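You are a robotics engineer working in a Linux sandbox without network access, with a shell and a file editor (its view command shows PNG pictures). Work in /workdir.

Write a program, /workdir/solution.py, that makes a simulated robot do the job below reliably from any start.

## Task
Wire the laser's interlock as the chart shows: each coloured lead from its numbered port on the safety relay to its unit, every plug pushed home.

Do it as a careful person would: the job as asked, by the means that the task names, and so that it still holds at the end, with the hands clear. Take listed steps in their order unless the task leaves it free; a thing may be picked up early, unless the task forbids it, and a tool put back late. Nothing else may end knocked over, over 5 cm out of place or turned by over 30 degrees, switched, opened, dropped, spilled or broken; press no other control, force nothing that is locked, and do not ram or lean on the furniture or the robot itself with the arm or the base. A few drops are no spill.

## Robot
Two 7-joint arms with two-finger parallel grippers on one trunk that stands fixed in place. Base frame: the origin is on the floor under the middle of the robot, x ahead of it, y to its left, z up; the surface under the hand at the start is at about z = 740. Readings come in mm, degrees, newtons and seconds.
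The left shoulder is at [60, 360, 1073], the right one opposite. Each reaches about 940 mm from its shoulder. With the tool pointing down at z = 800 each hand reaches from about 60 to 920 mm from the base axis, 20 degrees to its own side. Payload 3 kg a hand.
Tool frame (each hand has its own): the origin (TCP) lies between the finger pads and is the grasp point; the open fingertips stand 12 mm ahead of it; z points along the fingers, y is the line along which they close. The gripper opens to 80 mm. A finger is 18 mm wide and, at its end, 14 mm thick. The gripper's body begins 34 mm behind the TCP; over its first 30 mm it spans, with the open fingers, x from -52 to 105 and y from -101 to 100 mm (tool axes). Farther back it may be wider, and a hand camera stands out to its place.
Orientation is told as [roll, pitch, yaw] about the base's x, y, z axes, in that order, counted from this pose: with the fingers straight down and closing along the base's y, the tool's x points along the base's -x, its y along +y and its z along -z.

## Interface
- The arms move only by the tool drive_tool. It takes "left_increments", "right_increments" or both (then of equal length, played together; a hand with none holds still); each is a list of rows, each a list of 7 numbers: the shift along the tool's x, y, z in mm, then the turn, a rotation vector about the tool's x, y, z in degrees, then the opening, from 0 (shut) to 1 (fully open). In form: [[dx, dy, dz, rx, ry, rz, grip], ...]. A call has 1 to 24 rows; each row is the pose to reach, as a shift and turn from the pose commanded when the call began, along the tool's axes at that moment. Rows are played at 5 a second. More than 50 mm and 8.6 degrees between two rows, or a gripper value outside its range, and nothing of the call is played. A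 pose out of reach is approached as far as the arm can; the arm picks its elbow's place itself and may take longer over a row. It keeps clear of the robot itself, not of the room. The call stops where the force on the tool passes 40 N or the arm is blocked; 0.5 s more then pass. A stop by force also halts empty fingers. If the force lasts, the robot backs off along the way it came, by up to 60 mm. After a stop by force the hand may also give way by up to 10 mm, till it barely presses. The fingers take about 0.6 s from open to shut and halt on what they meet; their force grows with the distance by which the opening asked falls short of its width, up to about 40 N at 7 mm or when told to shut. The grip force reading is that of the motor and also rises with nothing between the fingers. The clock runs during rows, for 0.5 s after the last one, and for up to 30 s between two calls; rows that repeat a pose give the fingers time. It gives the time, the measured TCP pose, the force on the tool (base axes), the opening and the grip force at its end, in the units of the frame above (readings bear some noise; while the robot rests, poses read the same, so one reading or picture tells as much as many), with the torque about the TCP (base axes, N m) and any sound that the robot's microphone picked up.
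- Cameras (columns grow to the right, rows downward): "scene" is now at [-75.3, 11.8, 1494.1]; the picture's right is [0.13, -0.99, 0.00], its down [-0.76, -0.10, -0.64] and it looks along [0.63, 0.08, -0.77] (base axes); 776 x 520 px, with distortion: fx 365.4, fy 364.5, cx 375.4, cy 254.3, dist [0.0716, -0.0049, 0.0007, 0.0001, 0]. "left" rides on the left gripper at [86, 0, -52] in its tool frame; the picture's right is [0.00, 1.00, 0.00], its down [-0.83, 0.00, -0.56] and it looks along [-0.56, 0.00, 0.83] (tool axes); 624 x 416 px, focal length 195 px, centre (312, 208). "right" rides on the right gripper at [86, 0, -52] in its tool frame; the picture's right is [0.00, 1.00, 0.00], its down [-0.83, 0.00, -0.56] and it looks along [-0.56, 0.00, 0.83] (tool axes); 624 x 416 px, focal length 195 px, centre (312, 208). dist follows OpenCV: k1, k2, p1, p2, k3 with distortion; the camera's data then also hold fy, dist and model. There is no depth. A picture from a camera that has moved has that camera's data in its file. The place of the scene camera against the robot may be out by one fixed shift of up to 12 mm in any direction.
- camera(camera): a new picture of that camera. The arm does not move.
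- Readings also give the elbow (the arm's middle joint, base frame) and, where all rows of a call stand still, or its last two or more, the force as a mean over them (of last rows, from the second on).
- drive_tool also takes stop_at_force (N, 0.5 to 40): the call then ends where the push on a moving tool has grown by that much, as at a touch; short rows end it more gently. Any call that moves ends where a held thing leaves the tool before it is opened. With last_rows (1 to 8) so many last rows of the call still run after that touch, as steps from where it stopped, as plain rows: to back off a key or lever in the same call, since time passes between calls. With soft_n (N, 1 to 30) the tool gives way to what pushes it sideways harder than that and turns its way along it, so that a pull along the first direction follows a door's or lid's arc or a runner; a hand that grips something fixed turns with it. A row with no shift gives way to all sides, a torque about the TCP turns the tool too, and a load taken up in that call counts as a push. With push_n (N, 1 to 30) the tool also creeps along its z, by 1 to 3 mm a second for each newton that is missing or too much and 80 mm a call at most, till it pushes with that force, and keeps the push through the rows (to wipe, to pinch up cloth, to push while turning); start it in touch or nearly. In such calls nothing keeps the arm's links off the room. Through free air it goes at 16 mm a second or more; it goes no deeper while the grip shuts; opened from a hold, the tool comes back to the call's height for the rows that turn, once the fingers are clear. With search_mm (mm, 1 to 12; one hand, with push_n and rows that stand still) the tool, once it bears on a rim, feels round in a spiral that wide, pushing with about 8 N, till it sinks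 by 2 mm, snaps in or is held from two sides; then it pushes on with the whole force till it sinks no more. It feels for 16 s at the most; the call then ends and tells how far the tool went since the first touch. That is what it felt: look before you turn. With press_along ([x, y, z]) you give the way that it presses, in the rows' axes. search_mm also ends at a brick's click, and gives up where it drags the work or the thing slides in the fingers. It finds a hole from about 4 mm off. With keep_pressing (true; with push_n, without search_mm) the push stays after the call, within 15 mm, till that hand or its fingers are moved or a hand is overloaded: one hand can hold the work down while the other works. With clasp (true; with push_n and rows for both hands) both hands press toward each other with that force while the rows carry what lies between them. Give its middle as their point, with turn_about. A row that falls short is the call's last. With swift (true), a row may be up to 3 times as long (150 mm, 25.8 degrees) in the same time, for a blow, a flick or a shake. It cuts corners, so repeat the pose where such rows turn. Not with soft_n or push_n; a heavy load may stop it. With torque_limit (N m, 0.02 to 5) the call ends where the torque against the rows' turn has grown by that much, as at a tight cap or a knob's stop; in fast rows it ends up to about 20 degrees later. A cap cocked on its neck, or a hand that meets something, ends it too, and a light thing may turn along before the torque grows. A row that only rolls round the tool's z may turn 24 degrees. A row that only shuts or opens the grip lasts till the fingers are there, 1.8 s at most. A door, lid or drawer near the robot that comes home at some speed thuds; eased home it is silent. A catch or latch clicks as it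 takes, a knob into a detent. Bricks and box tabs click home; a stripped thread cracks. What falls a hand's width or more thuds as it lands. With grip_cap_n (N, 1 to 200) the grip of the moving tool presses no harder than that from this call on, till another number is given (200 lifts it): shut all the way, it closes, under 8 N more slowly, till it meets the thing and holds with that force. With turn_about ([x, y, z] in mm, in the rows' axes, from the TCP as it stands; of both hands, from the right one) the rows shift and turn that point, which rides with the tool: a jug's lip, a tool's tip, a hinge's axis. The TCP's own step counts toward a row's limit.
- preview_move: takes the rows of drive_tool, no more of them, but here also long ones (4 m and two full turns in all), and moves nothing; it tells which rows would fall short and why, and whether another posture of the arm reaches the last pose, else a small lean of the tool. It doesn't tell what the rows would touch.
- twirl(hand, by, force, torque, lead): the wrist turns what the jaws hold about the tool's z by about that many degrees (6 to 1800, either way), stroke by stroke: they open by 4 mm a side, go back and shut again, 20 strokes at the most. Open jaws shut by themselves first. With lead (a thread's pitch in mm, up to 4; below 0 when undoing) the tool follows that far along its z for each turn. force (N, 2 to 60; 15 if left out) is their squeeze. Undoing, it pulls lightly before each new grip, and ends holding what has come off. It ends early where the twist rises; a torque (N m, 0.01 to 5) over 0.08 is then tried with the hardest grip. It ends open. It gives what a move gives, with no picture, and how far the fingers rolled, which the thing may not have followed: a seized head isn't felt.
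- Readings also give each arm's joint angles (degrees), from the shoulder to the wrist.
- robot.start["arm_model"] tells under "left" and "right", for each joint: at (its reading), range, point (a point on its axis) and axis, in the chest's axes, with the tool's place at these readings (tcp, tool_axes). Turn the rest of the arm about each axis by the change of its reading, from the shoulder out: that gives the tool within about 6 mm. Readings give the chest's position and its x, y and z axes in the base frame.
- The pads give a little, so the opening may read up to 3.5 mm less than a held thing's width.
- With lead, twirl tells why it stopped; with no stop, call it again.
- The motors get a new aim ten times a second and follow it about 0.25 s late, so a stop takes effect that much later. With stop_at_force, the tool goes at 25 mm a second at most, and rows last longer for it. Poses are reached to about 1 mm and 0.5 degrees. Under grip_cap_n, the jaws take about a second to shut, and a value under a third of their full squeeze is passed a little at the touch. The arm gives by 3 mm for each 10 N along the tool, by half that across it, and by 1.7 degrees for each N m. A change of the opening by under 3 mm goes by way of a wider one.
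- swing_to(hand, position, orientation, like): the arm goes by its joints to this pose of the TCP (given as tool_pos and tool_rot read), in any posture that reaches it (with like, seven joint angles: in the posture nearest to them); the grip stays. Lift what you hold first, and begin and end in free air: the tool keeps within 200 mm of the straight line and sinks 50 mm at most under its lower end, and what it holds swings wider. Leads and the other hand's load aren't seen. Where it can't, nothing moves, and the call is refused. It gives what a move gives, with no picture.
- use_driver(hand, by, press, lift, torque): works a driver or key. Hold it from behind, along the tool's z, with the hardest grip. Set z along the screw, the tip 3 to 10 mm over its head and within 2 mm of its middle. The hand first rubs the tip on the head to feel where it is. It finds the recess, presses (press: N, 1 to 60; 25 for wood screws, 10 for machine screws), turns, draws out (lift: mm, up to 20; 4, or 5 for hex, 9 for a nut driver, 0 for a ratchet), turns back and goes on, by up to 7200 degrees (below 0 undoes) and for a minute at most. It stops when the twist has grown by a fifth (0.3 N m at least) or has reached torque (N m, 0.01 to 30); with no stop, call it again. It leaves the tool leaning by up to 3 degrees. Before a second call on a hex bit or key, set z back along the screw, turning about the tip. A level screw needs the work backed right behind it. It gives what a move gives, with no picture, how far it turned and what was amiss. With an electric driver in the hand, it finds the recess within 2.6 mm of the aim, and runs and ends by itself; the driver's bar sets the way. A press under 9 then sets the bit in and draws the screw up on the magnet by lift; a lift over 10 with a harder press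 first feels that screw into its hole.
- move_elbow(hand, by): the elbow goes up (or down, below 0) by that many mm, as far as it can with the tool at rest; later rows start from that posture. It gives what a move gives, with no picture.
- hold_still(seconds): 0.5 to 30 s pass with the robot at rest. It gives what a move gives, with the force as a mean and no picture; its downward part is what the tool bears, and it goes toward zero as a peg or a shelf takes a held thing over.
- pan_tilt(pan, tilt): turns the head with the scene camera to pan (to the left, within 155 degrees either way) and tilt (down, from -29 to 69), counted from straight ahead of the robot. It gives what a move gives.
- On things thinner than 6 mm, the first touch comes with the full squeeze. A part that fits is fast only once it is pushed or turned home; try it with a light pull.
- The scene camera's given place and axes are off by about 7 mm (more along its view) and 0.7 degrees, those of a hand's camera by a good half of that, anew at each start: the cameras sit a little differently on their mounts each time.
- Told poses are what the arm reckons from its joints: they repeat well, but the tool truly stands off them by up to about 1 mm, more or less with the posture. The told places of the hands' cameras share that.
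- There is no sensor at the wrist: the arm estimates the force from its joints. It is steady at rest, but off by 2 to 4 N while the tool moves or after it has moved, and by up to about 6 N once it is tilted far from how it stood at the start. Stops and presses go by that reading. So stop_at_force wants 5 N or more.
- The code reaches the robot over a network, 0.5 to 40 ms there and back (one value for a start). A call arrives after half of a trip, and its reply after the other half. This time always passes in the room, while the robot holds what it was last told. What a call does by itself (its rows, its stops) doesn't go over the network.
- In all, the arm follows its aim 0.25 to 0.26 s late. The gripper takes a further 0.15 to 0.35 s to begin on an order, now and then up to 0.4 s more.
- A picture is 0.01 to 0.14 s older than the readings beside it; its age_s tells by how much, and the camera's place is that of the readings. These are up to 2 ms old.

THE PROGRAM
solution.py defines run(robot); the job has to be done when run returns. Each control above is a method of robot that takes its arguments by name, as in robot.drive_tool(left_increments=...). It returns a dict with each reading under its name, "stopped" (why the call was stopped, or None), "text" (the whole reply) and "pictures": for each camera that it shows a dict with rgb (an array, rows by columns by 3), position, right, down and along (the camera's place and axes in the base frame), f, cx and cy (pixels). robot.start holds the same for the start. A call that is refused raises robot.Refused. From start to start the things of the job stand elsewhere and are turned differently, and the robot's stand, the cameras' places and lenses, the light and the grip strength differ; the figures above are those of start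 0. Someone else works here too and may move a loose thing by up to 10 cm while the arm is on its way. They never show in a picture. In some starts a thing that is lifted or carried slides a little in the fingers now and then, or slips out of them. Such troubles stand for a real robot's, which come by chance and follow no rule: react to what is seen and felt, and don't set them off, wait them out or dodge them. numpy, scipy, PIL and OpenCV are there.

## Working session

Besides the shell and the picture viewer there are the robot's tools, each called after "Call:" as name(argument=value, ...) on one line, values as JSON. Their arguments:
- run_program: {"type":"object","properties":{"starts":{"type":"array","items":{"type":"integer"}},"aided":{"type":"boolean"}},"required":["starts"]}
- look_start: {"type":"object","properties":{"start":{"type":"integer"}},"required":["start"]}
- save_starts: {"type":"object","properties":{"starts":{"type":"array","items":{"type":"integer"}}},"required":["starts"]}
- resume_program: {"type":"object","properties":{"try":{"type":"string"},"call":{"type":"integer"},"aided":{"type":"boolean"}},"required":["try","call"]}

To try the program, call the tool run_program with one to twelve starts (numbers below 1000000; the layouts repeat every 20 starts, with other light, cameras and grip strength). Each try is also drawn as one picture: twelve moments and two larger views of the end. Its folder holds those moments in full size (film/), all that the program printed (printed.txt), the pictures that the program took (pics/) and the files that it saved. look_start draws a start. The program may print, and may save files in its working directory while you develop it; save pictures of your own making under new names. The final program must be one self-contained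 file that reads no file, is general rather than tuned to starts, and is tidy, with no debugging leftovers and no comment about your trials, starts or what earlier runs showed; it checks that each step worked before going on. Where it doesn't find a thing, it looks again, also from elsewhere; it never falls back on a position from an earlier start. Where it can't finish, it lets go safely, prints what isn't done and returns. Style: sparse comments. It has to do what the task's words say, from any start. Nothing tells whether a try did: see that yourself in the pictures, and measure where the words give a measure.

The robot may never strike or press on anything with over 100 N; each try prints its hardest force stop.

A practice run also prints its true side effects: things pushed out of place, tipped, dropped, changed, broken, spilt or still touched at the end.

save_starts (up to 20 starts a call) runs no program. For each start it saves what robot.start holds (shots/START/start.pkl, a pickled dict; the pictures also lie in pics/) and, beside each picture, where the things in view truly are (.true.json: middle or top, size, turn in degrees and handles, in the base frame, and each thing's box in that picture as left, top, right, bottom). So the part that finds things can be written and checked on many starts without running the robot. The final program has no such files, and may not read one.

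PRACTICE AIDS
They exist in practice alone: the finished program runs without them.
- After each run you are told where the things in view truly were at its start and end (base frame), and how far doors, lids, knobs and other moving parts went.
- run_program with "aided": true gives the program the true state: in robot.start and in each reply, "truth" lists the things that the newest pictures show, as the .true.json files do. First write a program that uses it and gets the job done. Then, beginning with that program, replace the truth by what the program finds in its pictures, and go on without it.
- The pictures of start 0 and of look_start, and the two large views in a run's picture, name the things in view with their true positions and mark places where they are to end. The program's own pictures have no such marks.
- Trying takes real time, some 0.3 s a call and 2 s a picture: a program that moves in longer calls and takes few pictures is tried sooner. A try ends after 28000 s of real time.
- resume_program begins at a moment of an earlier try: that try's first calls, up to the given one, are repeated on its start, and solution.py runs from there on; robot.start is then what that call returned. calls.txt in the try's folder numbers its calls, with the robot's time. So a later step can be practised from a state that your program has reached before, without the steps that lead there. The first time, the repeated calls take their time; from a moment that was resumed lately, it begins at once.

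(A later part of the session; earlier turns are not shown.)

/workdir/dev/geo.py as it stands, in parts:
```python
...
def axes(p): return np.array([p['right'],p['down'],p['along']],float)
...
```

```bash
cd /workdir; mkdir -p src; cat > src/00_head.py <<'EOF'
"""Wires the laser's interlock: reads the chart, finds sockets and plugs, seats each plug."""
import itertools

import cv2
import numpy as np
from PIL import Image, ImageDraw, ImageFont
from scipy import ndimage
from scipy.optimize import least_squares, linear_sum_assignment
from scipy.spatial.transform import Rotation

COLOURS = ("red", "orange", "green", "blue", "white")
UNITS = ("STOP", "KEY", "DOOR", "BEACON", "SHUTTER")
BENCH = 740.0
SOCKET_HEIGHT = 40.0
PORT_PITCH = 37.0
UP = np.array([0.0, 0.0, 1.0])
TOOL_DOWN = np.diag([-1.0, 1.0, -1.0])


class Trouble(Exception):
    pass


def orientation(roll, pitch, yaw):
    return Rotation.from_euler("xyz", [roll, pitch, yaw], degrees=True).as_matrix() @ TOOL_DOWN


def heading(yaw, rise=0.0):
    yaw, rise = np.radians([yaw, rise])
    return np.array([np.cos(yaw) * np.cos(rise), np.sin(yaw) * np.cos(rise), np.sin(rise)])


def wrap(angle):
    return (angle + 180.0) % 360.0 - 180.0


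def grid(origin, across, down, columns, rows):
    return (np.asarray(origin, float) + np.arange(columns)[None, :, None] * np.asarray(across, float)
            + np.arange(rows)[:, None, None] * np.asarray(down, float))


class View:
    """A hand camera's picture; `mount` corrects its told place (mm) and axes (degrees)."""

    def __init__(self, picture, mount):
        self.rgb = picture["rgb"].astype(np.float32)
        self.grey = self.rgb.mean(2)
        self.f = picture["f"]
        self.centre = np.array([picture["cx"], picture["cy"]]) - 0.5
        self.told_place = np.array(picture["position"], float)
        u, _, vt = np.linalg.svd([picture["right"], picture["down"], picture["along"]])
        self.told_axes = u @ vt
        self.correct(mount)

    def correct(self, mount):
        self.place = self.told_place + mount[:3] @ self.told_axes
        self.axes = Rotation.from_rotvec(mount[3:], degrees=True).as_matrix() @ self.told_axes

    def project(self, points):
        seen = (points - self.place) @ self.axes.T
        return self.centre + self.f * seen[..., :2] / np.maximum(seen[..., 2:], 1e-3)

    def sample(self, image, points):
        uv = np.clip(self.project(points), -9999, 9999).astype(np.float32)
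        return cv2.remap(image, uv[..., 0], uv[..., 1], cv2.INTER_LINEAR)

    def rays(self):
        v, u = np.indices(self.grey.shape)
        return np.dstack([(u - self.centre[0]) / self.f, (v - self.centre[1]) / self.f, np.ones(u.shape)]) @ self.axes
EOF
cat > src/10_hand.py <<'EOF'


class Hand:
    def __init__(self, robot, side):
        self.robot, self.side = robot, side
        self.sign = 1 if side == "left" else -1
        model = robot.start["arm_model"][side]
        self.shoulder = np.array(robot.start["chest position"]) + model["point"][0]
        self.mount = np.zeros(6)
        self.opening = 80.0
        self.read(robot.start)

    def read(self, reply):
        self.reply = reply
        self.angles = np.array(reply[self.side + "_tool_rot"], float)
        self.pos = np.array(reply[self.side + "_tool_pos"], float)
        self.rot = orientation(*self.angles)
        self.force = np.array(reply[self.side + "_contact_force"], float)
        self.gap = reply[self.side + "_finger_gap"]

    def drive(self, poses, **options):
        """Plays the poses and returns why they were stopped, or None."""
        for first in range(0, len(poses), 24):
            rows = [[*((pos - self.pos) @ self.rot), *Rotation.from_matrix(self.rot.T @ rot).as_rotvec(degrees=True),
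                     self.opening / 80.0] for pos, rot in poses[first:first + 24]]
            self.read(self.robot.drive_tool(**{self.side + "_increments": np.array(rows).tolist()}, **options))
            if self.reply["stopped"]:
                return self.reply["stopped"]
        return None

    def follow(self, stations, step=40.0, rest=0, **options):
        """Goes through stations (place, roll-pitch-yaw) in straight lines."""
        poses, pos, angles = [], self.pos, self.angles
        for goal, turn in stations:
            goal, turn = np.asarray(goal, float), np.asarray(turn, float)
            count = int(max(np.linalg.norm(goal - pos) / step, np.linalg.norm(turn - angles) / 7.0)) + 1
            for share in np.arange(1, count + 1) / count:
                poses.append((pos + share * (goal - pos), orientation(*(angles + share * (turn - angles)))))
            pos, angles = goal, turn
        return self.drive(poses + poses[-1:] * rest, **options)

    def move(self, pos, angles=None, **options):
        return self.follow([(pos, self.angles if angles is None else angles)], **options)

    def set_fingers(self, opening):
        self.opening = opening
        return self.drive([(self.pos, self.rot)] * 4)

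    def look(self):
        return View(self.robot.camera(camera=self.side)["pictures"][self.side], self.mount)

    def stretch(self, pos, angles):
        """How far the wrist would be from the shoulder."""
        axis = orientation(*angles)[:, 2]
        line = pos - 207.0 * axis - self.shoulder
        along = line @ axis
        return np.hypot(along, np.linalg.norm(line - along * axis) - 88.0)

    def park(self):
        self.follow([([*self.pos[:2], max(self.pos[2], 1000.0)], self.angles),
                     ([400.0, self.sign * 600.0, 1050.0], (0, 0, 0))], step=48.0)
EOF
cat > src/20_panel.py <<'EOF'


def yellow(rgb):
    hue, saturation, value = cv2.split(cv2.cvtColor(rgb.astype(np.uint8), cv2.COLOR_RGB2HSV))
    return (hue >= 20) & (hue <= 34) & (saturation > 120) & (value > 50)


def locate_relay(picture):
    """Rough middle of the relay's front edge, from the scene camera."""
    v, u = np.nonzero(ndimage.binary_opening(yellow(picture["rgb"]), np.ones((4, 4))))
    if len(u) < 300:
        return None
    matrix = np.array([[picture["f"], 0, picture["cx"]], [0, picture.get("fy", picture["f"]), picture["cy"]], [0, 0, 1]])
    pixels = np.stack([u, v], 1).astype(np.float32)[:, None] + 0.5
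    flat = cv2.undistortPoints(pixels, matrix, np.array(picture.get("dist", np.zeros(5)), float))[:, 0]
    rays = np.c_[flat, np.ones(len(flat))] @ np.array([picture["right"], picture["down"], picture["along"]])
    x, y, _ = (picture["position"] + rays * (BENCH - picture["position"][2]) / rays[:, 2:]).T
    front = np.percentile(x[x > 0], 2)
    y = y[abs(x - front - 10) < 25]
    middle = max(np.arange(-700, 700, 4), key=lambda c: np.sum(abs(y - c) < 100))
    return np.array([front, np.mean(np.percentile(y[abs(y - middle) < 115], [2, 98]))])


def ring_match(image, step):
    """Correlation with a socket's pale ring and dark hole; `step` is the image's mm a pixel."""
    half = int(9.5 / step)
    radius = np.hypot(*np.mgrid[-half - 6:half + 7, -half - 6:half + 7]) * step
    ring = np.clip((radius - 4.3) / step + 0.5, 0, 1) * np.clip((9.2 - radius) / step + 0.5, 0, 1)
    ring = ndimage.gaussian_filter(ring, 0.9 / step)[6:-6, 6:-6]
    inside = radius[6:-6, 6:-6] < 10.5
    ring = (ring - ring[inside].mean()) * inside
    image = image.astype(float)
    dot, total, squares = (cv2.filter2D(a, -1, b.astype(float))[half:-half, half:-half]
                           for a, b in ((image, ring), (image, inside), (image ** 2, inside)))
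    return dot / np.linalg.norm(ring) / np.sqrt(squares - total ** 2 / inside.sum() + 4.0 * inside.sum())


def find_rings(view, relay):
    """The sockets in a view, left to right, and the index of port 1 among them."""
    xs = relay[0] + np.arange(-80.0, 60.0)
    left = relay[1] + 500
    score = np.array([ring_match(view.sample(view.grey, grid([x, left + 9, BENCH + SOCKET_HEIGHT + 9], [0, -1, 0], -UP,
                                                             1018, 19)), 1.0)[0] for x in xs])
    wide = ndimage.maximum_filter(score, (5, 5))
    ports = sum(np.roll(wide, -int(k * PORT_PITCH), 1) for k in range(5)) / 5
    row, first = np.unravel_index(ports.argmax(), ports.shape)
    if ports[row, first] < 0.7:
        return None
    peaks = np.argwhere((score == ndimage.maximum_filter(score, (21, 25))) & (score > 0.65))
    peaks = sorted((p for p in peaks if abs(p[0] - row) < 9), key=lambda p: p[1])
    index = int(np.argmin([abs(p[1] - first) for p in peaks]))
    return np.array([[xs[i], left - j, BENCH + SOCKET_HEIGHT] for i, j in peaks]), index


def ring_pixel(view, socket, reach):
    step, span = 0.5, int(reach / 0.5)
    half = (19 + span) * step
    points = grid(socket + [0, -half, half], [0, step, 0], -step * UP, 39 + 2 * span, 39 + 2 * span)
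    uv = view.project(points)
    if uv.min() < 0 or (uv > np.array(view.grey.shape[::-1]) - 1).any():
        return None
    score = ring_match(view.sample(view.grey, points), step)
    i, j = np.unravel_index(score.argmax(), score.shape)
    if score[i, j] < 0.78 or min(i, j) == 0 or max(i, j) == 2 * span:
        return None
    down, across = ((a - c) / (2 * (a - 2 * b + c)) for a, b, c in (score[i - 1:i + 2, j], score[i, j - 1:j + 2]))
    return view.project(socket + step * np.array([0, j + across - span, span - i - down]))


def adjust(views, sockets):
    """Fits both cameras' mounts and the row of sockets to views (hand index, view) together."""
    count, middle = len(sockets), sockets[:, 1].mean()

    def row(p):
        y = p[15:15 + count]
        return np.c_[p[12] + p[13] * (y - middle) / 1000, y, np.full(count, p[14])]

    def misfit(p):
        shifts = p[15 + count:].reshape(-1, 3)
        parts = [p[:12] / np.tile([3, 3, 3, 0.35, 0.35, 0.35], 2), shifts.ravel() / 0.4]
        for (hand, view), (which, pixels), shift in zip(views, sightings, shifts):
            view.correct(p[6 * hand:6 * hand + 6])
            parts.append((view.project(row(p)[which] + shift) - pixels).ravel() / 0.3)
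        return np.concatenate(parts)

    p = np.r_[np.zeros(12), sockets[:, 0].mean(), 0, sockets[0, 2], sockets[:, 1], np.zeros(3 * len(views))]
    for reach in (14, 8, 4):
        sightings = []
        for hand, view in views:
            view.correct(p[6 * hand:6 * hand + 6])
            found = {k: ring_pixel(view, s, reach) for k, s in enumerate(row(p)) if np.linalg.norm(s - view.place) < 420}
            found = {k: uv for k, uv in found.items() if uv is not None}
            sightings.append((list(found), np.reshape(list(found.values()), (-1, 2))))
        p = least_squares(misfit, p, loss="cauchy").x
    misfit(p)
    seen = np.bincount([k for which, _ in sightings for k in which], minlength=count)
    return p[:12].reshape(2, 6), row(p), seen
EOF
cat > dev/dbg.py <<'EOF'


import pickle as _pk
LOG=[]
_f=open('dbg.txt','w')
def dbg(*a):
    np.set_printoptions(precision=1,suppress=True,linewidth=200)
    print(*a,file=_f,flush=True)
_look=Hand.look
def _look2(self,tag=''):
    r=self.robot.camera(camera=self.side); r['mount']=self.mount.copy(); r['hand']=(self.pos.copy(),self.angles.copy(),self.gap)
    LOG.append((tag,self.side,r)); self.truth=r.get('truth')
    return View(r['pictures'][self.side],self.mount)
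Hand.look=_look2
def save(): _pk.dump(LOG,open('log.pkl','wb'))
def extra(r): return [l[:110] for l in r['text'].split('\n') if not l.startswith(('left_','right_','chest','head','time_s','left joints','right joints'))]
def say(A,tag): dbg(tag,A.side,A.reply['time_s'],A.pos,A.angles,'F',A.force,'gap',A.gap,extra(A.reply))
EOF
cat > dev/exp1.py <<'EOF'
def survey(robot,H):
    for h in H: h.park()
    relay=locate_relay(robot.camera(camera='scene')['pictures']['scene'])
    views=[]
    R=H[1]; R.move([relay[0]-90,relay[1]-50,1000],(0,-25,0)); v=R.look('chart'); views.append((1,v))
    S,i=find_rings(v,relay); xf,yc=S[i+2][:2]; dbg(len(S),i)
    for k in (1,0):
        A=H[k]; y=yc+(110 if k==0 else -170)
        A.move([xf-150,y,1000],(0,0,0))
        for dx,dy,z,o in [(-110,0,920,(0,0,0)),(-80,-70,860,(0,-25,35)),(-80,70,860,(0,-25,-35)),(-70,0,870,(0,-45,0))]:
            A.move([xf+dx,y+dy,z],o); views.append((k,A.look('cal')))
        A.move([xf-150,y,1000],(0,0,0)); A.park()
    m,S,seen=adjust(views,S); dbg(m,S[[0,4,9]],seen)
    H[0].mount,H[1].mount=m
    return dict(zip(['STOP','KEY',1,2,3,4,5,'DOOR','BEACON','SHUTTER'],S))
def tplugs(truth,c):
    lead=[t for t in truth if t['name']==c+' lead'][0]; out=[]
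    for t in truth:
        if t['name']==c+' plug':
            p=np.array(t['centre']); a=t['yaw']+90
            out.append((p,wrap(a),t['tilt']))
    return out
def run(robot):
  try:
    H=[Hand(robot,'left'),Hand(robot,'right')]
    S=survey(robot,H); xf=S[3][0]
    def scene(tag):
        r=robot.camera(camera='scene'); LOG.append((tag,'scene',r)); return r['truth']
    for c,port,unit in [('green',1,'DOOR'),('red',2,'STOP'),('orange',3,'BEACON'),('white',4,'KEY'),('blue',5,'SHUTTER')]:
        todo=[port,unit]
        for n in range(2):
            T=scene(c); P=[p for p in tplugs(T,c) if not (p[0][2]>772 and p[0][0]>xf-22)]
            dbg(c,n,[(p[0]-[xf,S[3][1],0],p[1],p[2]) for p in P])
            if n==0:
                P.sort(key=lambda p:-p[0][1]); todo.sort(key=lambda k:-S[k][1])
                i=0 if S[todo[0]][1]+S[todo[1]][1]>P[0][0][1]+P[1][0][1] else 1
                if c=='white': i=0; todo=todo[::-1]
                if c=='orange': i=1; todo=todo[::-1]
                p=P[i]; k=todo.pop(i)
            else:
                if len(P)!=1: break
                p=P[0]; k=todo[0]
            s=S[k]; a=p[1]
            need=lambda a: 36*np.cos(np.radians(a))+101*abs(np.sin(np.radians(a)))
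            g=p[0]-5*heading(a)
            opts=[b for b in a+np.arange(-35,36,5) if need(b)<xf-g[0]] if -420<g[1]-S[3][1]<400 else [a]
            if not opts or abs(a)>100: dbg('ungraspable'); break
            b=min(opts,key=lambda b:abs(b-a)); g[2]=p[0][2]+9
            A=min(H,key=lambda h:max(h.stretch(g,(0,-25,b)),h.stretch(s+[-21,0,9],(0,-25,0))))
            dbg('stretch',A.stretch(g,(0,-25,b)),A.stretch(s+[-21,0,9],(0,-25,0)))
            A.opening=80; A.move([xf-150,g[1],890],(0,12,0)); A.look(c)
            A.opening=28+abs(a-b)/2
            A.follow([(g+[0,0,80],(0,-25,b)),(g+[0,0,20],(0,-25,b))]); A.move(g,step=8,rest=1); A.set_fingers(0); say(A,'grip')
            if 12<A.gap<16:
                pre=s+[-42,0,9]
                A.follow([(g+[0,0,20],(0,-25,b)),([min(g[0],xf-130),g[1],830],(0,-25,b)),([xf-130,s[1],830],(0,-25,0)),(pre+[0,0,25],(0,-25,0)),(pre,(0,-25,0))],step=25); say(A,'carried')
                A.move(pre,(0,-25,0),rest=1); A.look('pre')
                A.move(s+[-15,0,9],(0,-25,0),step=2,stop_at_force=8); dbg('touch',A.pos-s,extra(A.reply))
                if 'snap' not in A.reply['text']:
                    A.drive([(A.pos,A.rot)]*4,push_n=15,search_mm=4,press_along=A.rot[0].tolist()); dbg('search',A.pos-s,extra(A.reply))
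            A.set_fingers(25); A.move(A.pos+[-10,0,70]); A.opening=80; A.move([xf-150,A.pos[1],890],(0,12,0)); A.look('after'); A.park()
    scene('end')
    A=H[1]; A.move([xf-200,S[3][1]-30,1000],(0,15,0)); A.look('end'); A.park()
  finally: save()
EOF
cat src/00_head.py src/10_hand.py src/20_panel.py dev/dbg.py dev/exp1.py > solution.py
```

```text
(no output)
```

Call:
run_program(starts=[0,5,16], aided=true)

```text
start 0: the program ran to its end; ended at 323 s after 162 calls; force stops 0; side effects: none; picture: runs/006_start0/film.png
truly, at the start (base frame, mm): green lead middle [382.0, -32.0, 743.0]; green plug middle [502.0, 11.0, 747.0], turned -98.0 degrees; green plug middle [485.0, -107.0, 747.0], turned -98.0 degrees; red lead middle [435.0, 242.0, 743.0]; red plug middle [527.0, 331.0, 747.0], turned -74.0 degrees; red plug middle [561.0, 216.0, 747.0], turned -74.0 degrees; orange lead middle [372.0, 377.0, 742.0]; orange plug middle [499.0, 397.0, 747.0], turned -109.0 degrees; orange plug middle [460.0, 284.0, 747.0], turned -109.0 degrees; white lead middle [476.0, -218.0, 743.0]; white plug middle [593.0, -165.0, 747.0], turned -93.0 degrees; white plug middle [586.0, -285.0, 747.0], turned -93.0 degrees; blue lead middle [471.0, 79.0, 743.0]; blue plug middle [580.0, 142.0, 747.0], turned -86.0 degrees; blue plug middle [589.0, 23.0, 747.0], turned -86.0 degrees
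truly, at the end (base frame, mm): green lead middle [568.0, 100.0, 772.0]; green plug middle [627.0, 219.0, 780.0], turned -89.0 degrees; green plug middle [629.0, -24.0, 780.0], turned -92.0 degrees; red lead middle [481.0, 124.0, 752.0]; red plug middle [452.0, 222.0, 747.0], turned -24.0 degrees; red plug middle [628.0, 181.0, 780.0], turned -88.0 degrees; orange lead middle [539.0, 12.0, 763.0]; orange plug middle [629.0, -120.0, 780.0], turned -90.0 degrees; orange plug middle [629.0, 145.0, 780.0], turned -89.0 degrees; white lead middle [529.0, 212.0, 770.0]; white plug middle [628.0, 108.0, 780.0], turned -89.0 degrees; white plug middle [626.0, 315.0, 779.0], turned -90.0 degrees; blue lead middle [543.0, 48.0, 749.0]; blue plug middle [598.0, 136.0, 747.0], turned 175.0 degrees; blue plug middle [575.0, 156.0, 747.0], turned 128.0 degrees

start 5: the program ran to its end; ended at 336 s after 162 calls; force stops 3, the hardest at 48 N; side effects: none; picture: runs/006_start5/film.png
truly, at the start (base frame, mm): green lead middle [416.0, -128.0, 742.0]; green plug middle [535.0, -72.0, 747.0], turned -91.0 degrees; green plug middle [522.0, -197.0, 747.0], turned -95.0 degrees; red lead middle [443.0, 53.0, 745.0]; red plug middle [573.0, 81.0, 747.0], turned -104.0 degrees; red plug middle [528.0, -47.0, 748.0], turned -113.0 degrees; orange lead middle [489.0, 239.0, 743.0]; orange plug middle [618.0, 239.0, 747.0], turned -118.0 degrees; orange plug middle [562.0, 133.0, 747.0], turned -118.0 degrees; white lead middle [439.0, -428.0, 743.0]; white plug middle [529.0, -338.0, 747.0], turned -73.0 degrees; white plug middle [564.0, -452.0, 747.0], turned -73.0 degrees; blue lead middle [499.0, -48.0, 744.0]; blue plug middle [609.0, 18.0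, 747.0], turned -87.0 degrees; blue plug middle [615.0, -102.0, 747.0], turned -87.0 degrees
truly, at the end (base frame, mm): green lead middle [425.0, -137.0, 742.0]; green plug middle [546.0, -132.0, 747.0], turned -113.0 degrees; green plug middle [522.0, -197.0, 747.0], turned -93.0 degrees; red lead middle [579.0, 137.0, 760.0]; red plug middle [678.0, 259.0, 780.0], turned -88.0 degrees; red plug middle [679.0, 32.0, 779.0], turned -89.0 degrees; orange lead middle [517.0, 142.0, 743.0]; orange plug middle [618.0, 230.0, 747.0], turned -71.0 degrees; orange plug middle [628.0, 131.0, 747.0], turned -61.0 degrees; white lead middle [580.0, 61.0, 771.0]; white plug middle [679.0, -42.0, 780.0], turned -90.0 degrees; white plug middle [679.0, 165.0, 780.0], turned -90.0 degrees; blue lead middle [591.0, -225.0, 759.0]; blue plug middle [673.0, -80.0, 779.0], turned -87.0 degrees; blue plug middle [679.0, -364.0, 780.0], turned -91.0 degrees

start 16: the program ran to its end; ended at 332 s after 162 calls; force stops 2, the hardest at 52 N; side effects: none; picture: runs/006_start16/film.png
truly, at the start (base frame, mm): green lead middle [519.0, -24.0, 742.0]; green plug middle [627.0, 46.0, 747.0], turned -85.0 degrees; green plug middle [637.0, -74.0, 747.0], turned -85.0 degrees; red lead middle [584.0, 220.0, 744.0]; red plug middle [698.0, 279.0, 747.0], turned -90.0 degrees; red plug middle [696.0, 158.0, 747.0], turned -91.0 degrees; orange lead middle [551.0, 409.0, 743.0]; orange plug middle [674.0, 445.0, 747.0], turned -102.0 degrees; orange plug middle [650.0, 327.0, 747.0], turned -102.0 degrees; white lead middle [615.0, -184.0, 743.0]; white plug middle [732.0, -132.0, 747.0], turned -94.0 degrees; white plug middle [724.0, -252.0,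 747.0], turned -94.0 degrees; blue lead middle [622.0, 136.0, 743.0]; blue plug middle [729.0, 207.0, 747.0], turned -84.0 degrees; blue plug middle [741.0, 88.0, 747.0], turned -84.0 degrees
truly, at the end (base frame, mm): green lead middle [700.0, 31.0, 765.0]; green plug middle [777.0, 169.0, 780.0], turned -88.0 degrees; green plug middle [779.0, -75.0, 780.0], turned -89.0 degrees; red lead middle [677.0, 244.0, 760.0]; red plug middle [779.0, 360.0, 780.0], turned -89.0 degrees; red plug middle [774.0, 133.0, 779.0], turned -91.0 degrees; orange lead middle [724.0, -177.0, 751.0]; orange plug middle [705.0, -4.0, 751.0], turned -6.0 degrees; orange plug middle [743.0, -171.0, 747.0], turned 29.0 degrees; white lead middle [693.0, 133.0, 787.0]; white plug middle [774.0, 58.0, 779.0], turned -90.0 degrees; white plug middle [778.0, 264.0, 780.0], turned -88.0 degrees; blue lead middle [610.0, 34.0, 743.0]; blue plug middle [734.0, 20.0, 747.0], turned -120.0 degrees; blue plug middle [694.0, -38.0, 747.0], turned -103.0 degrees
```

```bash
cd /workdir; cut -c1-230 runs/006_start0/dbg.txt | sed 's/np.float64//g; s/array//g'
```

```text
10 2
[[ 2.6  0.7  5.   0.1  0.   0.2]
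 [ 1.4 -1.5  0.6  0.  -0.1 -0.4]] [[ 646.1  409.1  780.1]
 [ 646.   144.2  780.1]
 [ 645.9 -215.1  780.1]] [5 5 8 9 9 9 9 6 5 4]
green 0 [(([-144. , -133.2,  747. ]), -8.0, 90), (([-161. , -251.2,  747. ]), -8.0, 90)]
stretch 432.44639118722415 437.78693499326545
grip left 55.1 [498.   11.6 757.2] [ -0.3 -24.7  -8. ] F [ 0.8 -1.   1.2] gap 13.3 []
carried left 59.5 [603.4 218.  789.2] [ -0.1 -25.3   0.1] F [-0.9 -1.6 -1. ] gap 13.3 []
touch [-27.    1.    8.4] ['stopped in row 10 (left hand): the force on the tool changed by as much as was asked; the commanded pose now l']
search [-22.3   1.6   9. ] ['the left tool went since the first touch: [4.3, 0.4, 0.4]', 'heard: snap', 'stopped in row 4 (left hand): it sank and bears again, or is held from two sides; the commanded pose is now th']
green 1 [(([-167. , -167.2,  747. ]), -67.0, 90)]
stretch 496.5669164485928 515.9646883688488
grip right 90.5 [476.9 -18.2 756.1] [  0.3 -25.  -67.1] F [-1.4  0.8  0.2] gap 13.6 []
carried right 95.1 [603.5 -25.3 789. ] [  0.1 -24.8   0.1] F [-1.3 -2.1  0.6] gap 13.5 []
touch [-27.4   0.4   8.6] ['stopped in row 10 (right hand): the force on the tool changed by as much as was asked; the commanded pose now ']
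search [-21.6   1.3   8.7] ['the right tool went since the first touch: [5.5, 1.0, 0.1]', 'heard: snap', 'stopped in row 4 (right hand): it sank and bears again, or is held from two sides; the commanded pose is now t']
red 0 [(([-119. ,  186.8,  747. ]), 16.0, 90), (([-85. ,  71.8, 747. ]), 16.0, 90)]
stretch 341.64383251571735 421.8196339893174
grip left 123.3 [522.7 330.3 756. ] [ -0.3 -25.   15.8] F [-1.5 -1.3 -0.5] gap 13.6 []
carried left 126.6 [603.4 408.7 789.4] [  0.1 -25.    0.3] F [-0.9  0.9 -0.2] gap 13.6 []
touch [-26.8   0.9   8.6] ['stopped in row 10 (left hand): the force on the tool changed by as much as was asked; the commanded pose now l']
search [-24.7   2.3   9.2] ['the left tool went since the first touch: [1.5, 1.4, 0.4]', 'stopped in row 4 (left hand): it sank and bears again, or is held from two sides; the commanded pose is now th']
red 1 [(([-83. ,  70.8, 747. ]), -15.0, 90)]
stretch 388.54981138605194 448.3519589985864
grip left 153.4 [558.1 216.2 755.8] [ -0.4 -25.  -14.7] F [-0.7 -0.7 -0.7] gap 13.6 []
carried left 156.6 [603.6 180.6 788.9] [  0.2 -24.9  -0.2] F [-2.  -1.2  1.3] gap 13.6 []
touch [-27.    0.8   8. ] ['stopped in row 10 (left hand): the force on the tool changed by as much as was asked; the commanded pose now l']
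search [-22.7   1.7   8.8] ['the left tool went since the first touch: [4.1, 1.0, 0.8]', 'stopped in row 4 (left hand): it sank and bears again, or is held from two sides; the commanded pose is now th']
orange 0 [(([-147. ,  252.8,  747. ]), -19.0, 90), (([-133. ,  122.8,  747. ]), -16.0, 90)]
stretch 334.5494456035385 461.14521348894067
grip left 184.2 [507.6 267.5 758.9] [  0.  -25.2 -16.4] F [ 0.6 -1.4  6.2] gap 13.2 []
carried left 187.7 [604.6 144.3 787.2] [  0.  -24.8   0.1] F [-1.6 -0.5  0.5] gap 13.2 []
touch [-33.2   0.1   8.9] ['stopped in row 7 (left hand): the force on the tool changed by as much as was asked; the commanded pose now li']
search [-19.8   0.5  12.4] ['the left tool went since the first touch: [13.2, 0.3, 3.5]', 'heard: snap', 'stopped in row 4 (left hand): it sank and bears again, or is held from two sides; the commanded pose is now th']
orange 1 [(([-142. ,  239.8,  747. ]), 58.0, 90)]
stretch 342.4382327430556 605.1489189002783
grip left 215.6 [502.9 379.8 756.7] [ -0.1 -25.1  57.9] F [ 3.  -1.1  0.9] gap 13.7 []
carried left 222.9 [ 604.2 -120.9  789.4] [ -0.1 -25.1  -0.2] F [-1.6 -0.7 -0.9] gap 13.5 []
touch [-27.4   0.4   9. ] ['stopped in row 10 (left hand): the force on the tool changed by as much as was asked; the commanded pose now l']
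search [-21.4   0.2   9.2] ['the left tool went since the first touch: [5.1, -0.1, 0.3]', 'heard: snap', 'stopped in row 4 (left hand): it sank and bears again, or is held from two sides; the commanded pose is now th']
white 0 [(([ -53. , -309.2,  747. ]), -3.0, 90), (([ -60. , -429.2,  747. ]), -3.0, 90)]
stretch 433.4008940410962 596.7725972108799
grip right 251.6 [ 587.7 -165.2  756.3] [  0.4 -25.2  -3.2] F [-1.9 -1.7  0.7] gap 13.6 []
carried right 256.5 [603.4 108.  788.8] [ -0.2 -25.1   0.3] F [-1.6 -2.   0.2] gap 13.6 []
touch [-26.3   0.6   8.9] ['stopped in row 11 (right hand): the force on the tool changed by as much as was asked; the commanded pose now ']
search [-22.6  -0.2  10.9] ['the right tool went since the first touch: [3.5, -0.8, 2.0]', 'stopped in row 4 (right hand): it sank and bears again, or is held from two sides; the commanded pose is now t']
white 1 [(([-116. , -266.2,  747. ]), -49.0, 90)]
stretch 527.7486246140884 421.44947036462423
grip left 289.4 [ 525.8 -118.   755.6] [ -0.2 -25.  -48.9] F [-1.8 -0.2  1.9] gap 13.6 []
carried left 296.1 [604.1 313.3 788.4] [ -0.2 -25.    0. ] F [-1.3 -0.1 -0.7] gap 13.6 []
touch [-26.7   1.3   7.8] ['stopped in row 11 (left hand): the force on the tool changed by as much as was asked; the commanded pose now l']
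search [-25.    0.6   6.2] ['the left tool went since the first touch: [1.7, -0.6, -2.1]', 'stopped in row 4 (left hand): it sank and bears again, or is held from two sides; the commanded pose is now th']
blue 0 [(([-48. ,  -8.2, 747. ]), -95.0, 90), (([-71. ,  11.8, 747. ]), -142.0, 90)]
ungraspable
```

```bash
cd /workdir; for s in 5 16; do grep -v -e stretch -e carried runs/006_start$s/dbg.txt | tail -n +5 | sed "s/np.float64//g; s/array//g; s/stopped in row [0-9]* (\w* hand): //; s/the force on the tool changed.*/touch/; s/it sank and bears.*/sank/; s/the \w* tool went since the first touch//" | cut -c1-130; done; python3 -c "
import pickle
L=pickle.load(open('runs/006_start0/log.pkl','rb'))
print([i for i,(t,c,r) in enumerate(L) if t in('after','end')])"; python3 - <<'EOF'
import pickle,cv2,numpy as np
ims=[]
for s in (0,5,16):
    L=pickle.load(open(f'/workdir/runs/006_start{s}/log.pkl','rb'))
    a=[r['pictures'][c]['rgb'][::-1,::-1] for t,c,r in L if t=='after']
    e=L[-1][2]['pictures']['right']['rgb'][::-1,::-1]
    ims.append(np.hstack([a[4],a[6],e]))
cv2.imwrite('/workdir/tmp/a.png',np.vstack(ims)[:,:,::-1])
EOF
```

```text
 [ 695.7 -364.9  780.1]] [5 5 8 9 9 9 9 6 5 4]
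green 0 [(([-160.7,  -67.5,  747. ]), -1.0, 90), (([-173.7, -192.5,  747. ]), -5.0, 90)]
grip left 55.7 [531.1 -70.5 769.1] [  0.4 -25.4  -1.1] F [ 1.6 -1.7  3.7] gap 12.9 ['stops so far: 1, the hardest at 48 N', 'the f
touch [-15.1  -0.    9.2] ['stops so far: 1, the hardest at 48 N']
search [-14.4  -3.5  16.6] [': [-0.2, -2.9, 7.1]', 'stops so far: 2, the hardest at 48 N', 'the force on the tool passed its limit
green 1 [(([-160.7,  -67.5,  747. ]), -1.0, 90), (([-173.7, -192.5,  747. ]), -5.0, 90)]
red 0 [(([-122.7,   85.5,  747. ]), -14.0, 90), (([-165.7,  -45.5,  748. ]), -23.0, 88)]
grip left 91.0 [568.1  82.2 755.9] [  0.1 -24.7 -14. ] F [ 0.3 -3.4  0. ] gap 13.7 ['stops so far: 2, the hardest at 48 N']
touch [-26.2  -0.6   8.2] ['stops so far: 2, the hardest at 48 N', 'touch
search [-21.2  -0.3   8.5] [': [5.0, 0.4, 0.1]', 'heard: snap', 'stops so far: 2, the hardest at 48 N', 'sank
red 1 [(([-177.7,   -5.5,  748. ]), -70.0, 89)]
grip left 126.1 [516.   -5.  756.9] [ -0.1 -24.7 -70.1] F [ 2.5 -3.1  0.1] gap 13.3 ['stops so far: 2, the hardest at 48 N']
touch [-27.2  -0.4   9.2] ['stops so far: 2, the hardest at 48 N', 'touch
search [-22.2   0.1   9.3] [': [4.8, 0.3, -0.3]', 'heard: snap', 'stops so far: 2, the hardest at 48 N', 'sank
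orange 0 [(([-77.7, 243.5, 747. ]), -28.0, 90), (([-133.7,  137.5,  747. ]), -28.0, 90)]
grip left 159.2 [557.2 133.2 758.6] [ -0.5 -25.5 -28.3] F [-1.6 -3.5  7. ] gap 13.3 ['stops so far: 2, the hardest at 48 N']
touch [-14.   -0.3   8.9] ['stops so far: 2, the hardest at 48 N']
search [-14.3  -2.2  15.2] [': [-0.2, -2.2, 6.2]', 'stops so far: 3, the hardest at 48 N', 'the force on the tool passed its limit
orange 1 [(([-77.7, 234.5, 747. ]), 19.0, 90), (([-67.7, 135.5, 747. ]), 29.0, 90)]
white 0 [(([-166.7, -333.5,  747. ]), 17.0, 90), (([-131.7, -447.5,  747. ]), 17.0, 90)]
grip right 196.5 [ 524.1 -339.4  756.3] [ -0.1 -25.   17. ] F [-0.5  0.2 -0.6] gap 13.7 ['stops so far: 3, the hardest at 48 N']
touch [-26.   -0.5   8.8] ['stops so far: 3, the hardest at 48 N', 'touch
search [-20.9  -0.7   9.1] [': [5.1, -0.1, 0.2]', 'heard: snap', 'stops so far: 3, the hardest at 48 N', 'sank
white 1 [(([-171.7, -291.5,  747. ]), -66.0, 90)]
grip left 237.0 [ 522.5 -291.2  755.7] [  0.2 -25.1 -66.1] F [ 0.3 -1.7  1.2] gap 13.7 ['stops so far: 3, the hardest at 48 N']
touch [-25.8  -0.4   8.8] ['stops so far: 3, the hardest at 48 N', 'touch
search [-19.   -0.2   9.3] [': [6.7, 0.2, 0.4]', 'heard: snap', 'stops so far: 3, the hardest at 48 N', 'sank
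blue 0 [(([-86.7,  22.5, 747. ]), 1.0, 90), (([-80.7, -97.5, 747. ]), 3.0, 90)]
grip right 273.7 [ 610.1 -101.5  755.5] [  0.3 -24.8   3.1] F [-0.4 -0.1 -1. ] gap 13.7 ['stops so far: 3, the hardest at 48 N']
touch [-26.    0.    7.5] ['stops so far: 3, the hardest at 48 N', 'touch
search [-21.2   0.2   6.8] [': [4.7, 0.2, -0.8]', 'heard: snap', 'stops so far: 3, the hardest at 48 N', 'sank
blue 1 [(([-144.7,  -84.5,  749. ]), 58.0, 83)]
grip right 309.6 [548.3 -93.2 757.6] [  0.1 -25.1  57.7] F [-1.7  1.8 -1.2] gap 13.7 ['stops so far: 3, the hardest at 48 N']
touch [-33.9   0.4   8.7] ['stops so far: 3, the hardest at 48 N', 'touch
search [-27.    0.3  12.2] [': [6.8, 0.1, 3.8]', 'stops so far: 3, the hardest at 48 N', 'sank
 [ 795.5 -264.7  780. ]] [4 5 7 9 9 9 9 6 5 4]
green 0 [(([-168.2,  -48.9,  747. ]), 5.0, 90), (([-158.2, -168.9,  747. ]), 5.0, 90)]
grip left 55.8 [621.4  45.8 755.4] [ -0.4 -24.9   5.2] F [-0.4  1.9 -0.9] gap 13.7 []
touch [-26.    1.4   8. ] ['touch
search [-20.9   1.5   9.3] [': [4.6, 0.3, 0.9]', 'heard: snap', 'sank
green 1 [(([-153.2, -159.9,  747. ]), -60.0, 90)]
grip right 91.2 [639.8 -60.4 756.1] [  0.2 -25.  -60.1] F [ 1.1  2.4 -0.7] gap 13.7 []
touch [-25.1   0.3   9.1] ['touch
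search [-20.8   0.7   9.4] [': [4.5, 0.2, 0.3]', 'heard: snap', 'sank
red 0 [(([-97.2, 184.1, 747. ]), 0.0, 90), (([-99.2,  63.1, 747. ]), -1.0, 90)]
grip left 121.3 [693.5 279.2 755. ] [ -0.2 -24.8   0.5] F [-0.1  1.7 -0.4] gap 13.7 []
touch [-33.2   0.1   8.1] ['touch
search [-20.4   1.9   7.5] [': [12.9, 1.6, -1.4]', 'heard: snap', 'sank
red 1 [(([-97.2,  69.1, 748. ]), -29.0, 89)]
grip left 148.5 [693.3 165.6 759.7] [ -0.3 -25.5 -28.8] F [-1.8  1.   3.6] gap 13.7 []
touch [-33.1   0.5   8.7] ['touch
search [-24.    0.3  13.4] [': [8.6, 0.0, 4.6]', 'sank
orange 0 [(([-121.2,  350.1,  747. ]), -12.0, 90), (([-145.2,  232.1,  747. ]), -12.0, 90)]
grip left 178.8 [645.7 327.7 759.3] [ -0.2 -25.5 -12. ] F [0.6 1.9 7.4] gap 14.0 []
touch [-32.   -0.2   9. ] ['touch
search [-25.4   1.5  14.4] [': [6.5, 1.5, 5.5]', 'sank
orange 1 [(([-154.2,  242.1,  747. ]), 62.0, 90), (([-22.2,   1.1, 778. ]), -1.0, 95)]
white 0 [(([ -63.2, -226.9,  747. ]), -4.0, 90), (([ -71.2, -346.9,  747. ]), -4.0, 90)]
grip right 219.1 [ 726.1 -132.9  755.2] [  0.3 -25.1  -4.3] F [-0.7  2.6 -1.9] gap 14.0 ['stops so far: 1, the hardest at 40 N']
touch [-26.4   0.7   8.2] ['stops so far: 1, the hardest at 40 N', 'touch
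search [-21.4   0.5   8.7] [': [5.1, -0.4, 0.4]', 'heard: snap', 'stops so far: 1, the hardest at 40 N', 'sank
white 1 [(([-104.2, -210.9,  747. ]), -31.0, 90)]
grip left 257.5 [ 686.4 -113.   755.4] [ -0.3 -25.  -31.1] F [-0.5  1.7 -0.2] gap 13.7 ['stops so far: 1, the hardest at 40 N']
touch [-34.2   0.1   8.9] ['stops so far: 1, the hardest at 40 N', 'touch
search [-21.    1.9   8.6] [': [12.9, 1.9, -0.4]', 'heard: snap', 'stops so far: 1, the hardest at 40 N', 'sank
blue 0 [(([-66.2, 112.1, 747. ]), 6.0, 90), (([-54.2,  -6.9, 747. ]), 6.0, 90)]
grip right 290.0 [738.1  88.2 763.4] [  0.5 -26.2   5.8] F [ 0.   2.7 17.4] gap 12.3 ['stops so far: 1, the hardest at 40 N']
touch [-18.7   0.1   9.4] ['stops so far: 2, the hardest at 52 N', 'touch
search [-15.6  -4.2   6.9] [': [2.6, -4.3, -2.6]', 'stops so far: 2, the hardest at 52 N']
blue 1 [(([-61.2, -74.9, 747. ]), -30.0, 90), (([-101.2, -132.9,  747. ]), -13.0, 89)]
[12, 16, 20, 24, 28, 32, 36, 40, 42, 43]
```

View /workdir/tmp/a.png

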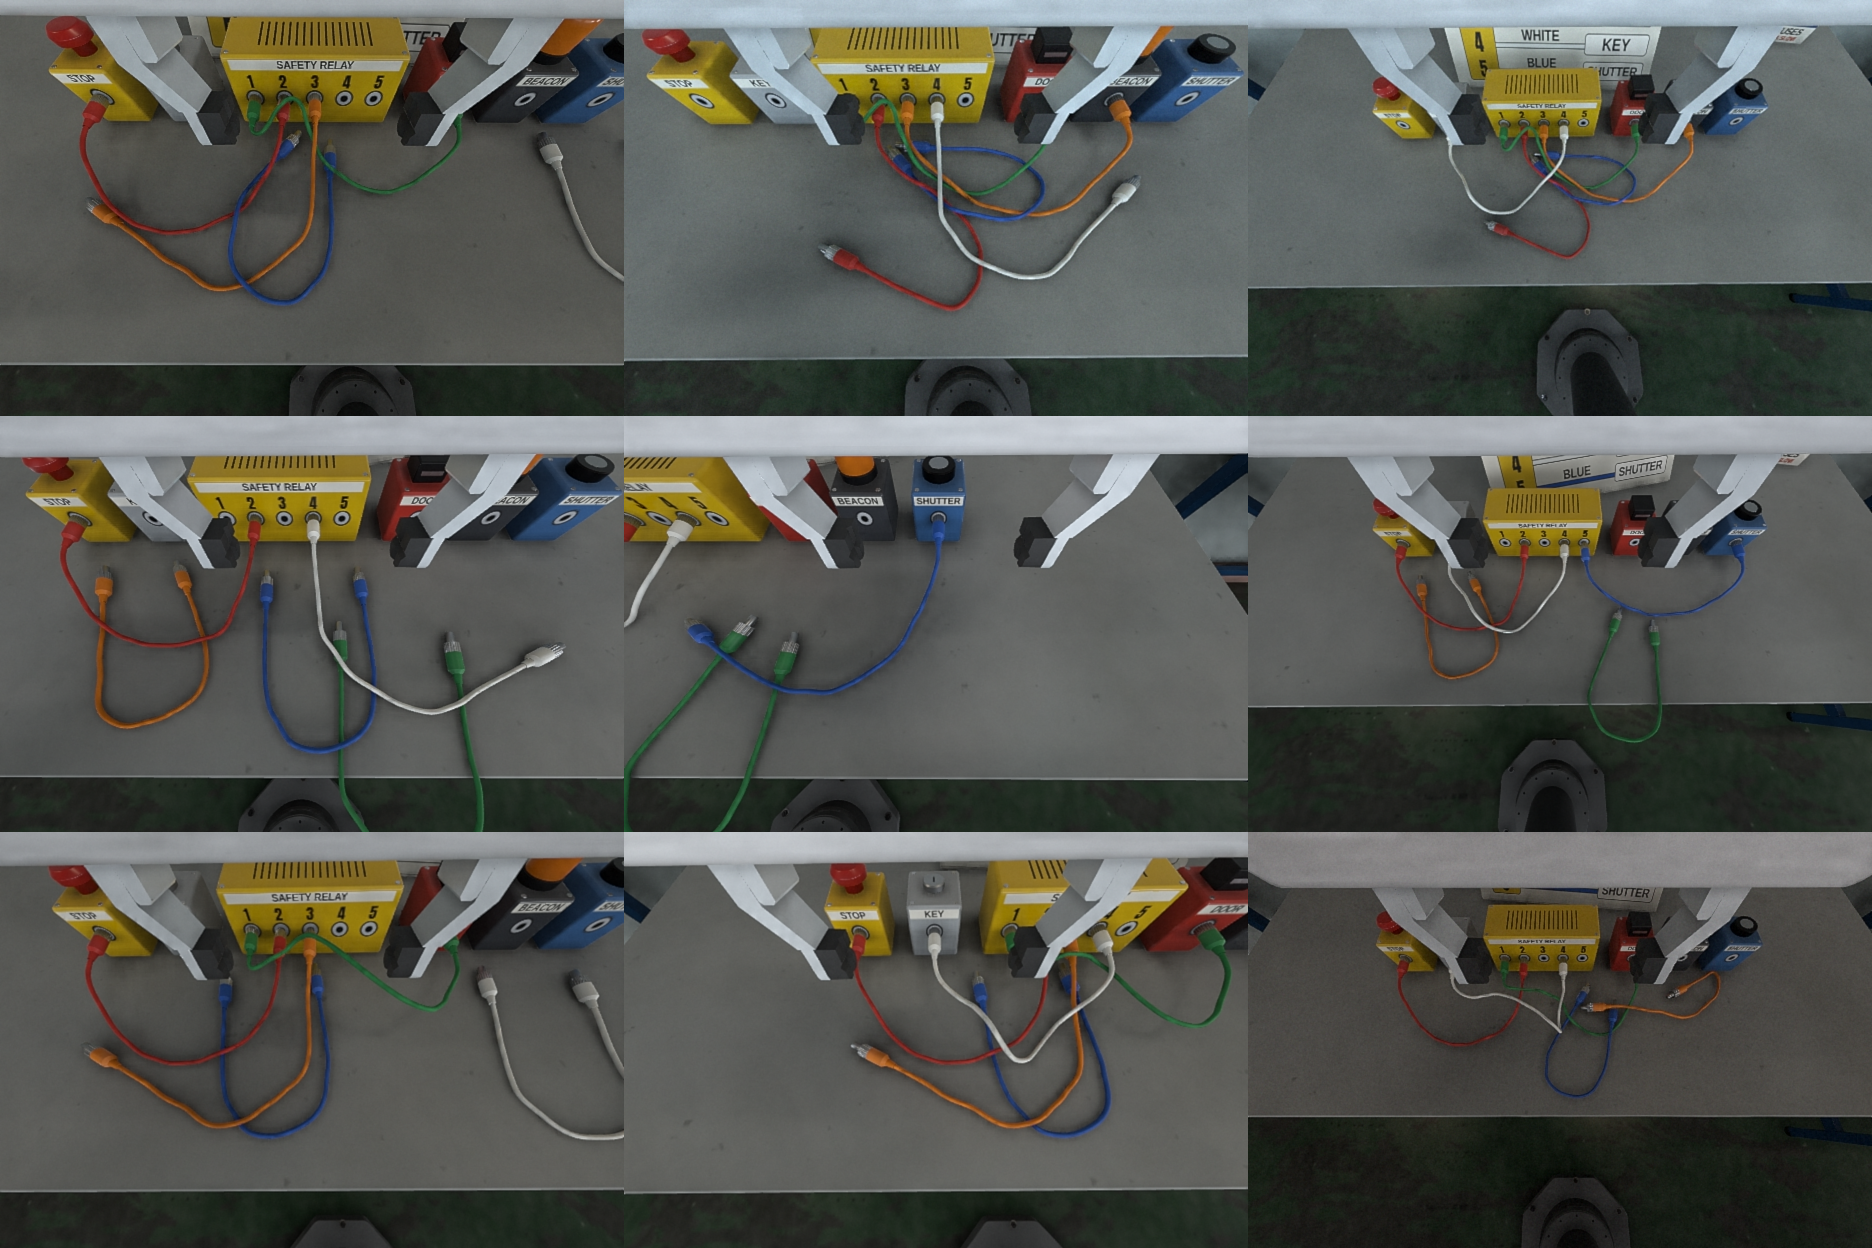

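```bash
cd /workdir; sed -n '1,/^def run/p' dev/exp1.py | head -n -1 > dev/common.py; cat > dev/exp2.py <<'EOF'
def run(robot):
  try:
    H=[Hand(robot,'left'),Hand(robot,'right')]; L,R=H
    for h in H: h.park()
    xf,y3=646.,144.
    def scene(tag,c='white'):
        r=robot.camera(camera='scene'); LOG.append((tag,'scene',r)); T=r['truth']
        dbg(tag,R.pos,[(p[0].tolist(),float(p[1]),p[2]) for p in tplugs(T,c)] if any(t['name']==c+' lead' for t in T) else None); return T
    def grab(A,p,a):
        g=np.array(p)-5*heading(a); g[2]=756; A.opening=28
        A.follow([(g+[0,0,80],(0,-25,a)),(g+[0,0,20],(0,-25,a))]); A.move(g,step=8,rest=1); A.set_fingers(0); say(A,'grip'); return g
    g=grab(R,[593,-165,747.],-3)
    L.move([480,250,1000],(0,-40,-80))
    for z in (850,950,1050,1100,1150):
        R.move([540,-200,z],(0,-25,0),step=30,rest=2); r=robot.camera(camera='left'); LOG.append(('hang','left',r))
        dbg(z,R.pos,R.force,[(t['centre'],t['yaw'],t['tilt']) for t in r['truth'] if t['name']=='white plug'])
    R.look('own')
    R.move([560,-420,1150],step=30,rest=2)
    for z,y,x in ((1090,-420,560),(1050,-410,560),(1000,-380,560),(930,-330,560),(850,-270,560),(820,-215,590)):
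        R.move([x,y,z],step=20); r=robot.camera(camera='left'); LOG.append(('lay','left',r))
        dbg('lay',R.pos,[(t['centre'],t['yaw'],t['tilt']) for t in r['truth'] if t['name']=='white plug'])
    L.park()
    s=np.array([646,-215.1,780.])
    R.move(s+[-42,0,9],(0,-25,0)); R.move(s+[-36,0,9],(0,-25,0),rest=2)
    def step(dx,base):
        row=list(np.array([dx,0,0])@base)+[0,0,0,0]
        R.read(robot.drive_tool(right_increments=[row,row,row]))
    base=R.rot.copy()
    for k in range(22):
        step(1,base); dbg('in',k,R.pos-s,R.force,extra(R.reply))
        if R.force[0]<-30: break
    scene('home')
    for k in range(16):
        step(-1,base); dbg('out',k,R.pos-s,R.force,extra(R.reply))
    R.follow([(s+[-60,0,20],(0,-25,0)),([560,-300,757],(0,-25,0))]); R.set_fingers(28); R.move([560,-300,850]); scene('down')
    R.opening=15
    for a in (0,15,30,45,60,90,-30,-60,-90):
        x0=xf-60-min(abs(a),70); R.follow([([x0-20,y3,850],(0,-25,a)),([x0-10,y3,766],(0,-25,a)),([x0,y3,766],(0,-25,a))])
        R.move([xf,y3,766],step=3,stop_at_force=8); dbg('probe',a,xf-R.pos[0],R.force); R.move([x0-20,y3,790])
    R.park()
  finally: save()
EOF
cat src/00_head.py src/10_hand.py src/20_panel.py dev/dbg.py dev/common.py dev/exp2.py > solution.py
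```

```text
(no output)
```

Call:
run_program(starts=[0], aided=true)

```text
start 0: the program crashed; ended at 91 s after 79 calls; force stops 0; side effects: none; picture: runs/007_start0/film.png
truly, at the start (base frame, mm): green lead middle [382.0, -32.0, 743.0]; green plug middle [502.0, 11.0, 747.0], turned -98.0 degrees; green plug middle [485.0, -107.0, 747.0], turned -98.0 degrees; red lead middle [435.0, 242.0, 743.0]; red plug middle [527.0, 331.0, 747.0], turned -74.0 degrees; red plug middle [561.0, 216.0, 747.0], turned -74.0 degrees; orange lead middle [372.0, 377.0, 742.0]; orange plug middle [499.0, 397.0, 747.0], turned -109.0 degrees; orange plug middle [460.0, 284.0, 747.0], turned -109.0 degrees; white lead middle [476.0, -218.0, 743.0]; white plug middle [593.0, -165.0, 747.0], turned -93.0 degrees; white plug middle [586.0, -285.0, 747.0], turned -93.0 degrees; blue lead middle [471.0, 79.0, 743.0]; blue plug middle [580.0, 142.0, 747.0], turned -86.0 degrees; blue plug middle [589.0, 23.0, 747.0], turned -86.0 degrees
truly, at the end (base frame, mm): green lead middle [382.0, -32.0, 743.0]; green plug middle [502.0, 11.0, 747.0], turned -98.0 degrees; green plug middle [485.0, -107.0, 747.0], turned -98.0 degrees; red lead middle [435.0, 242.0, 743.0]; red plug middle [527.0, 331.0, 747.0], turned -74.0 degrees; red plug middle [561.0, 216.0, 747.0], turned -74.0 degrees; orange lead middle [372.0, 377.0, 742.0]; orange plug middle [499.0, 397.0, 747.0], turned -109.0 degrees; orange plug middle [460.0, 284.0, 747.0], turned -109.0 degrees; white lead middle [431.0, -333.0, 743.0]; white plug middle [564.0, -298.0, 748.0], turned -99.0 degrees; white plug middle [503.0, -451.0, 747.0], turned -127.0 degrees; blue lead middle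 [471.0, 79.0, 743.0]; blue plug middle [580.0, 142.0, 747.0], turned -86.0 degrees; blue plug middle [589.0, 23.0, 747.0], turned -86.0 degrees; wiring chart middle [874.0, 128.0, 873.0], turned -93.0 degrees
Traceback (most recent call last):
  File "solution.py", line 305, in run
    R.move([xf,y3,766],step=3,stop_at_force=8); dbg('probe',a,xf-R.pos[0],R.force); R.move([x0-20,y3,790])
    ~~~~~~^^^^^^^^^^^^^^^^^^^^^^^^^^^^^^^^^^^^
  File "solution.py", line 112, in move
    return self.follow([(pos, self.angles if angles is None else angles)], **options)
           ~~~~~~~~~~~^^^^^^^^^^^^^^^^^^^^^^^^^^^^^^^^^^^^^^^^^^^^^^^^^^^^^^^^^^^^^^^
  File "solution.py", line 109, in follow
    return self.drive(poses + poses[-1:] * rest, **options)
           ~~~~~~~~~~^^^^^^^^^^^^^^^^^^^^^^^^^^^^^^^^^^^^^^
  File "solution.py", line 95, in drive
    self.read(self.robot.drive_tool(**{self.side + "_increments": np.array(rows).tolist()}, **options))
              ~~~~~~~~~~~~~~~~~~~~~^^^^^^^^^^^^^^^^^^^^^^^^^^^^^^^^^^^^^^^^^^^^^^^^^^^^^^^^^^^^^^^^^^^
Refused: row 1 steps farther than a row can; nothing moved
```

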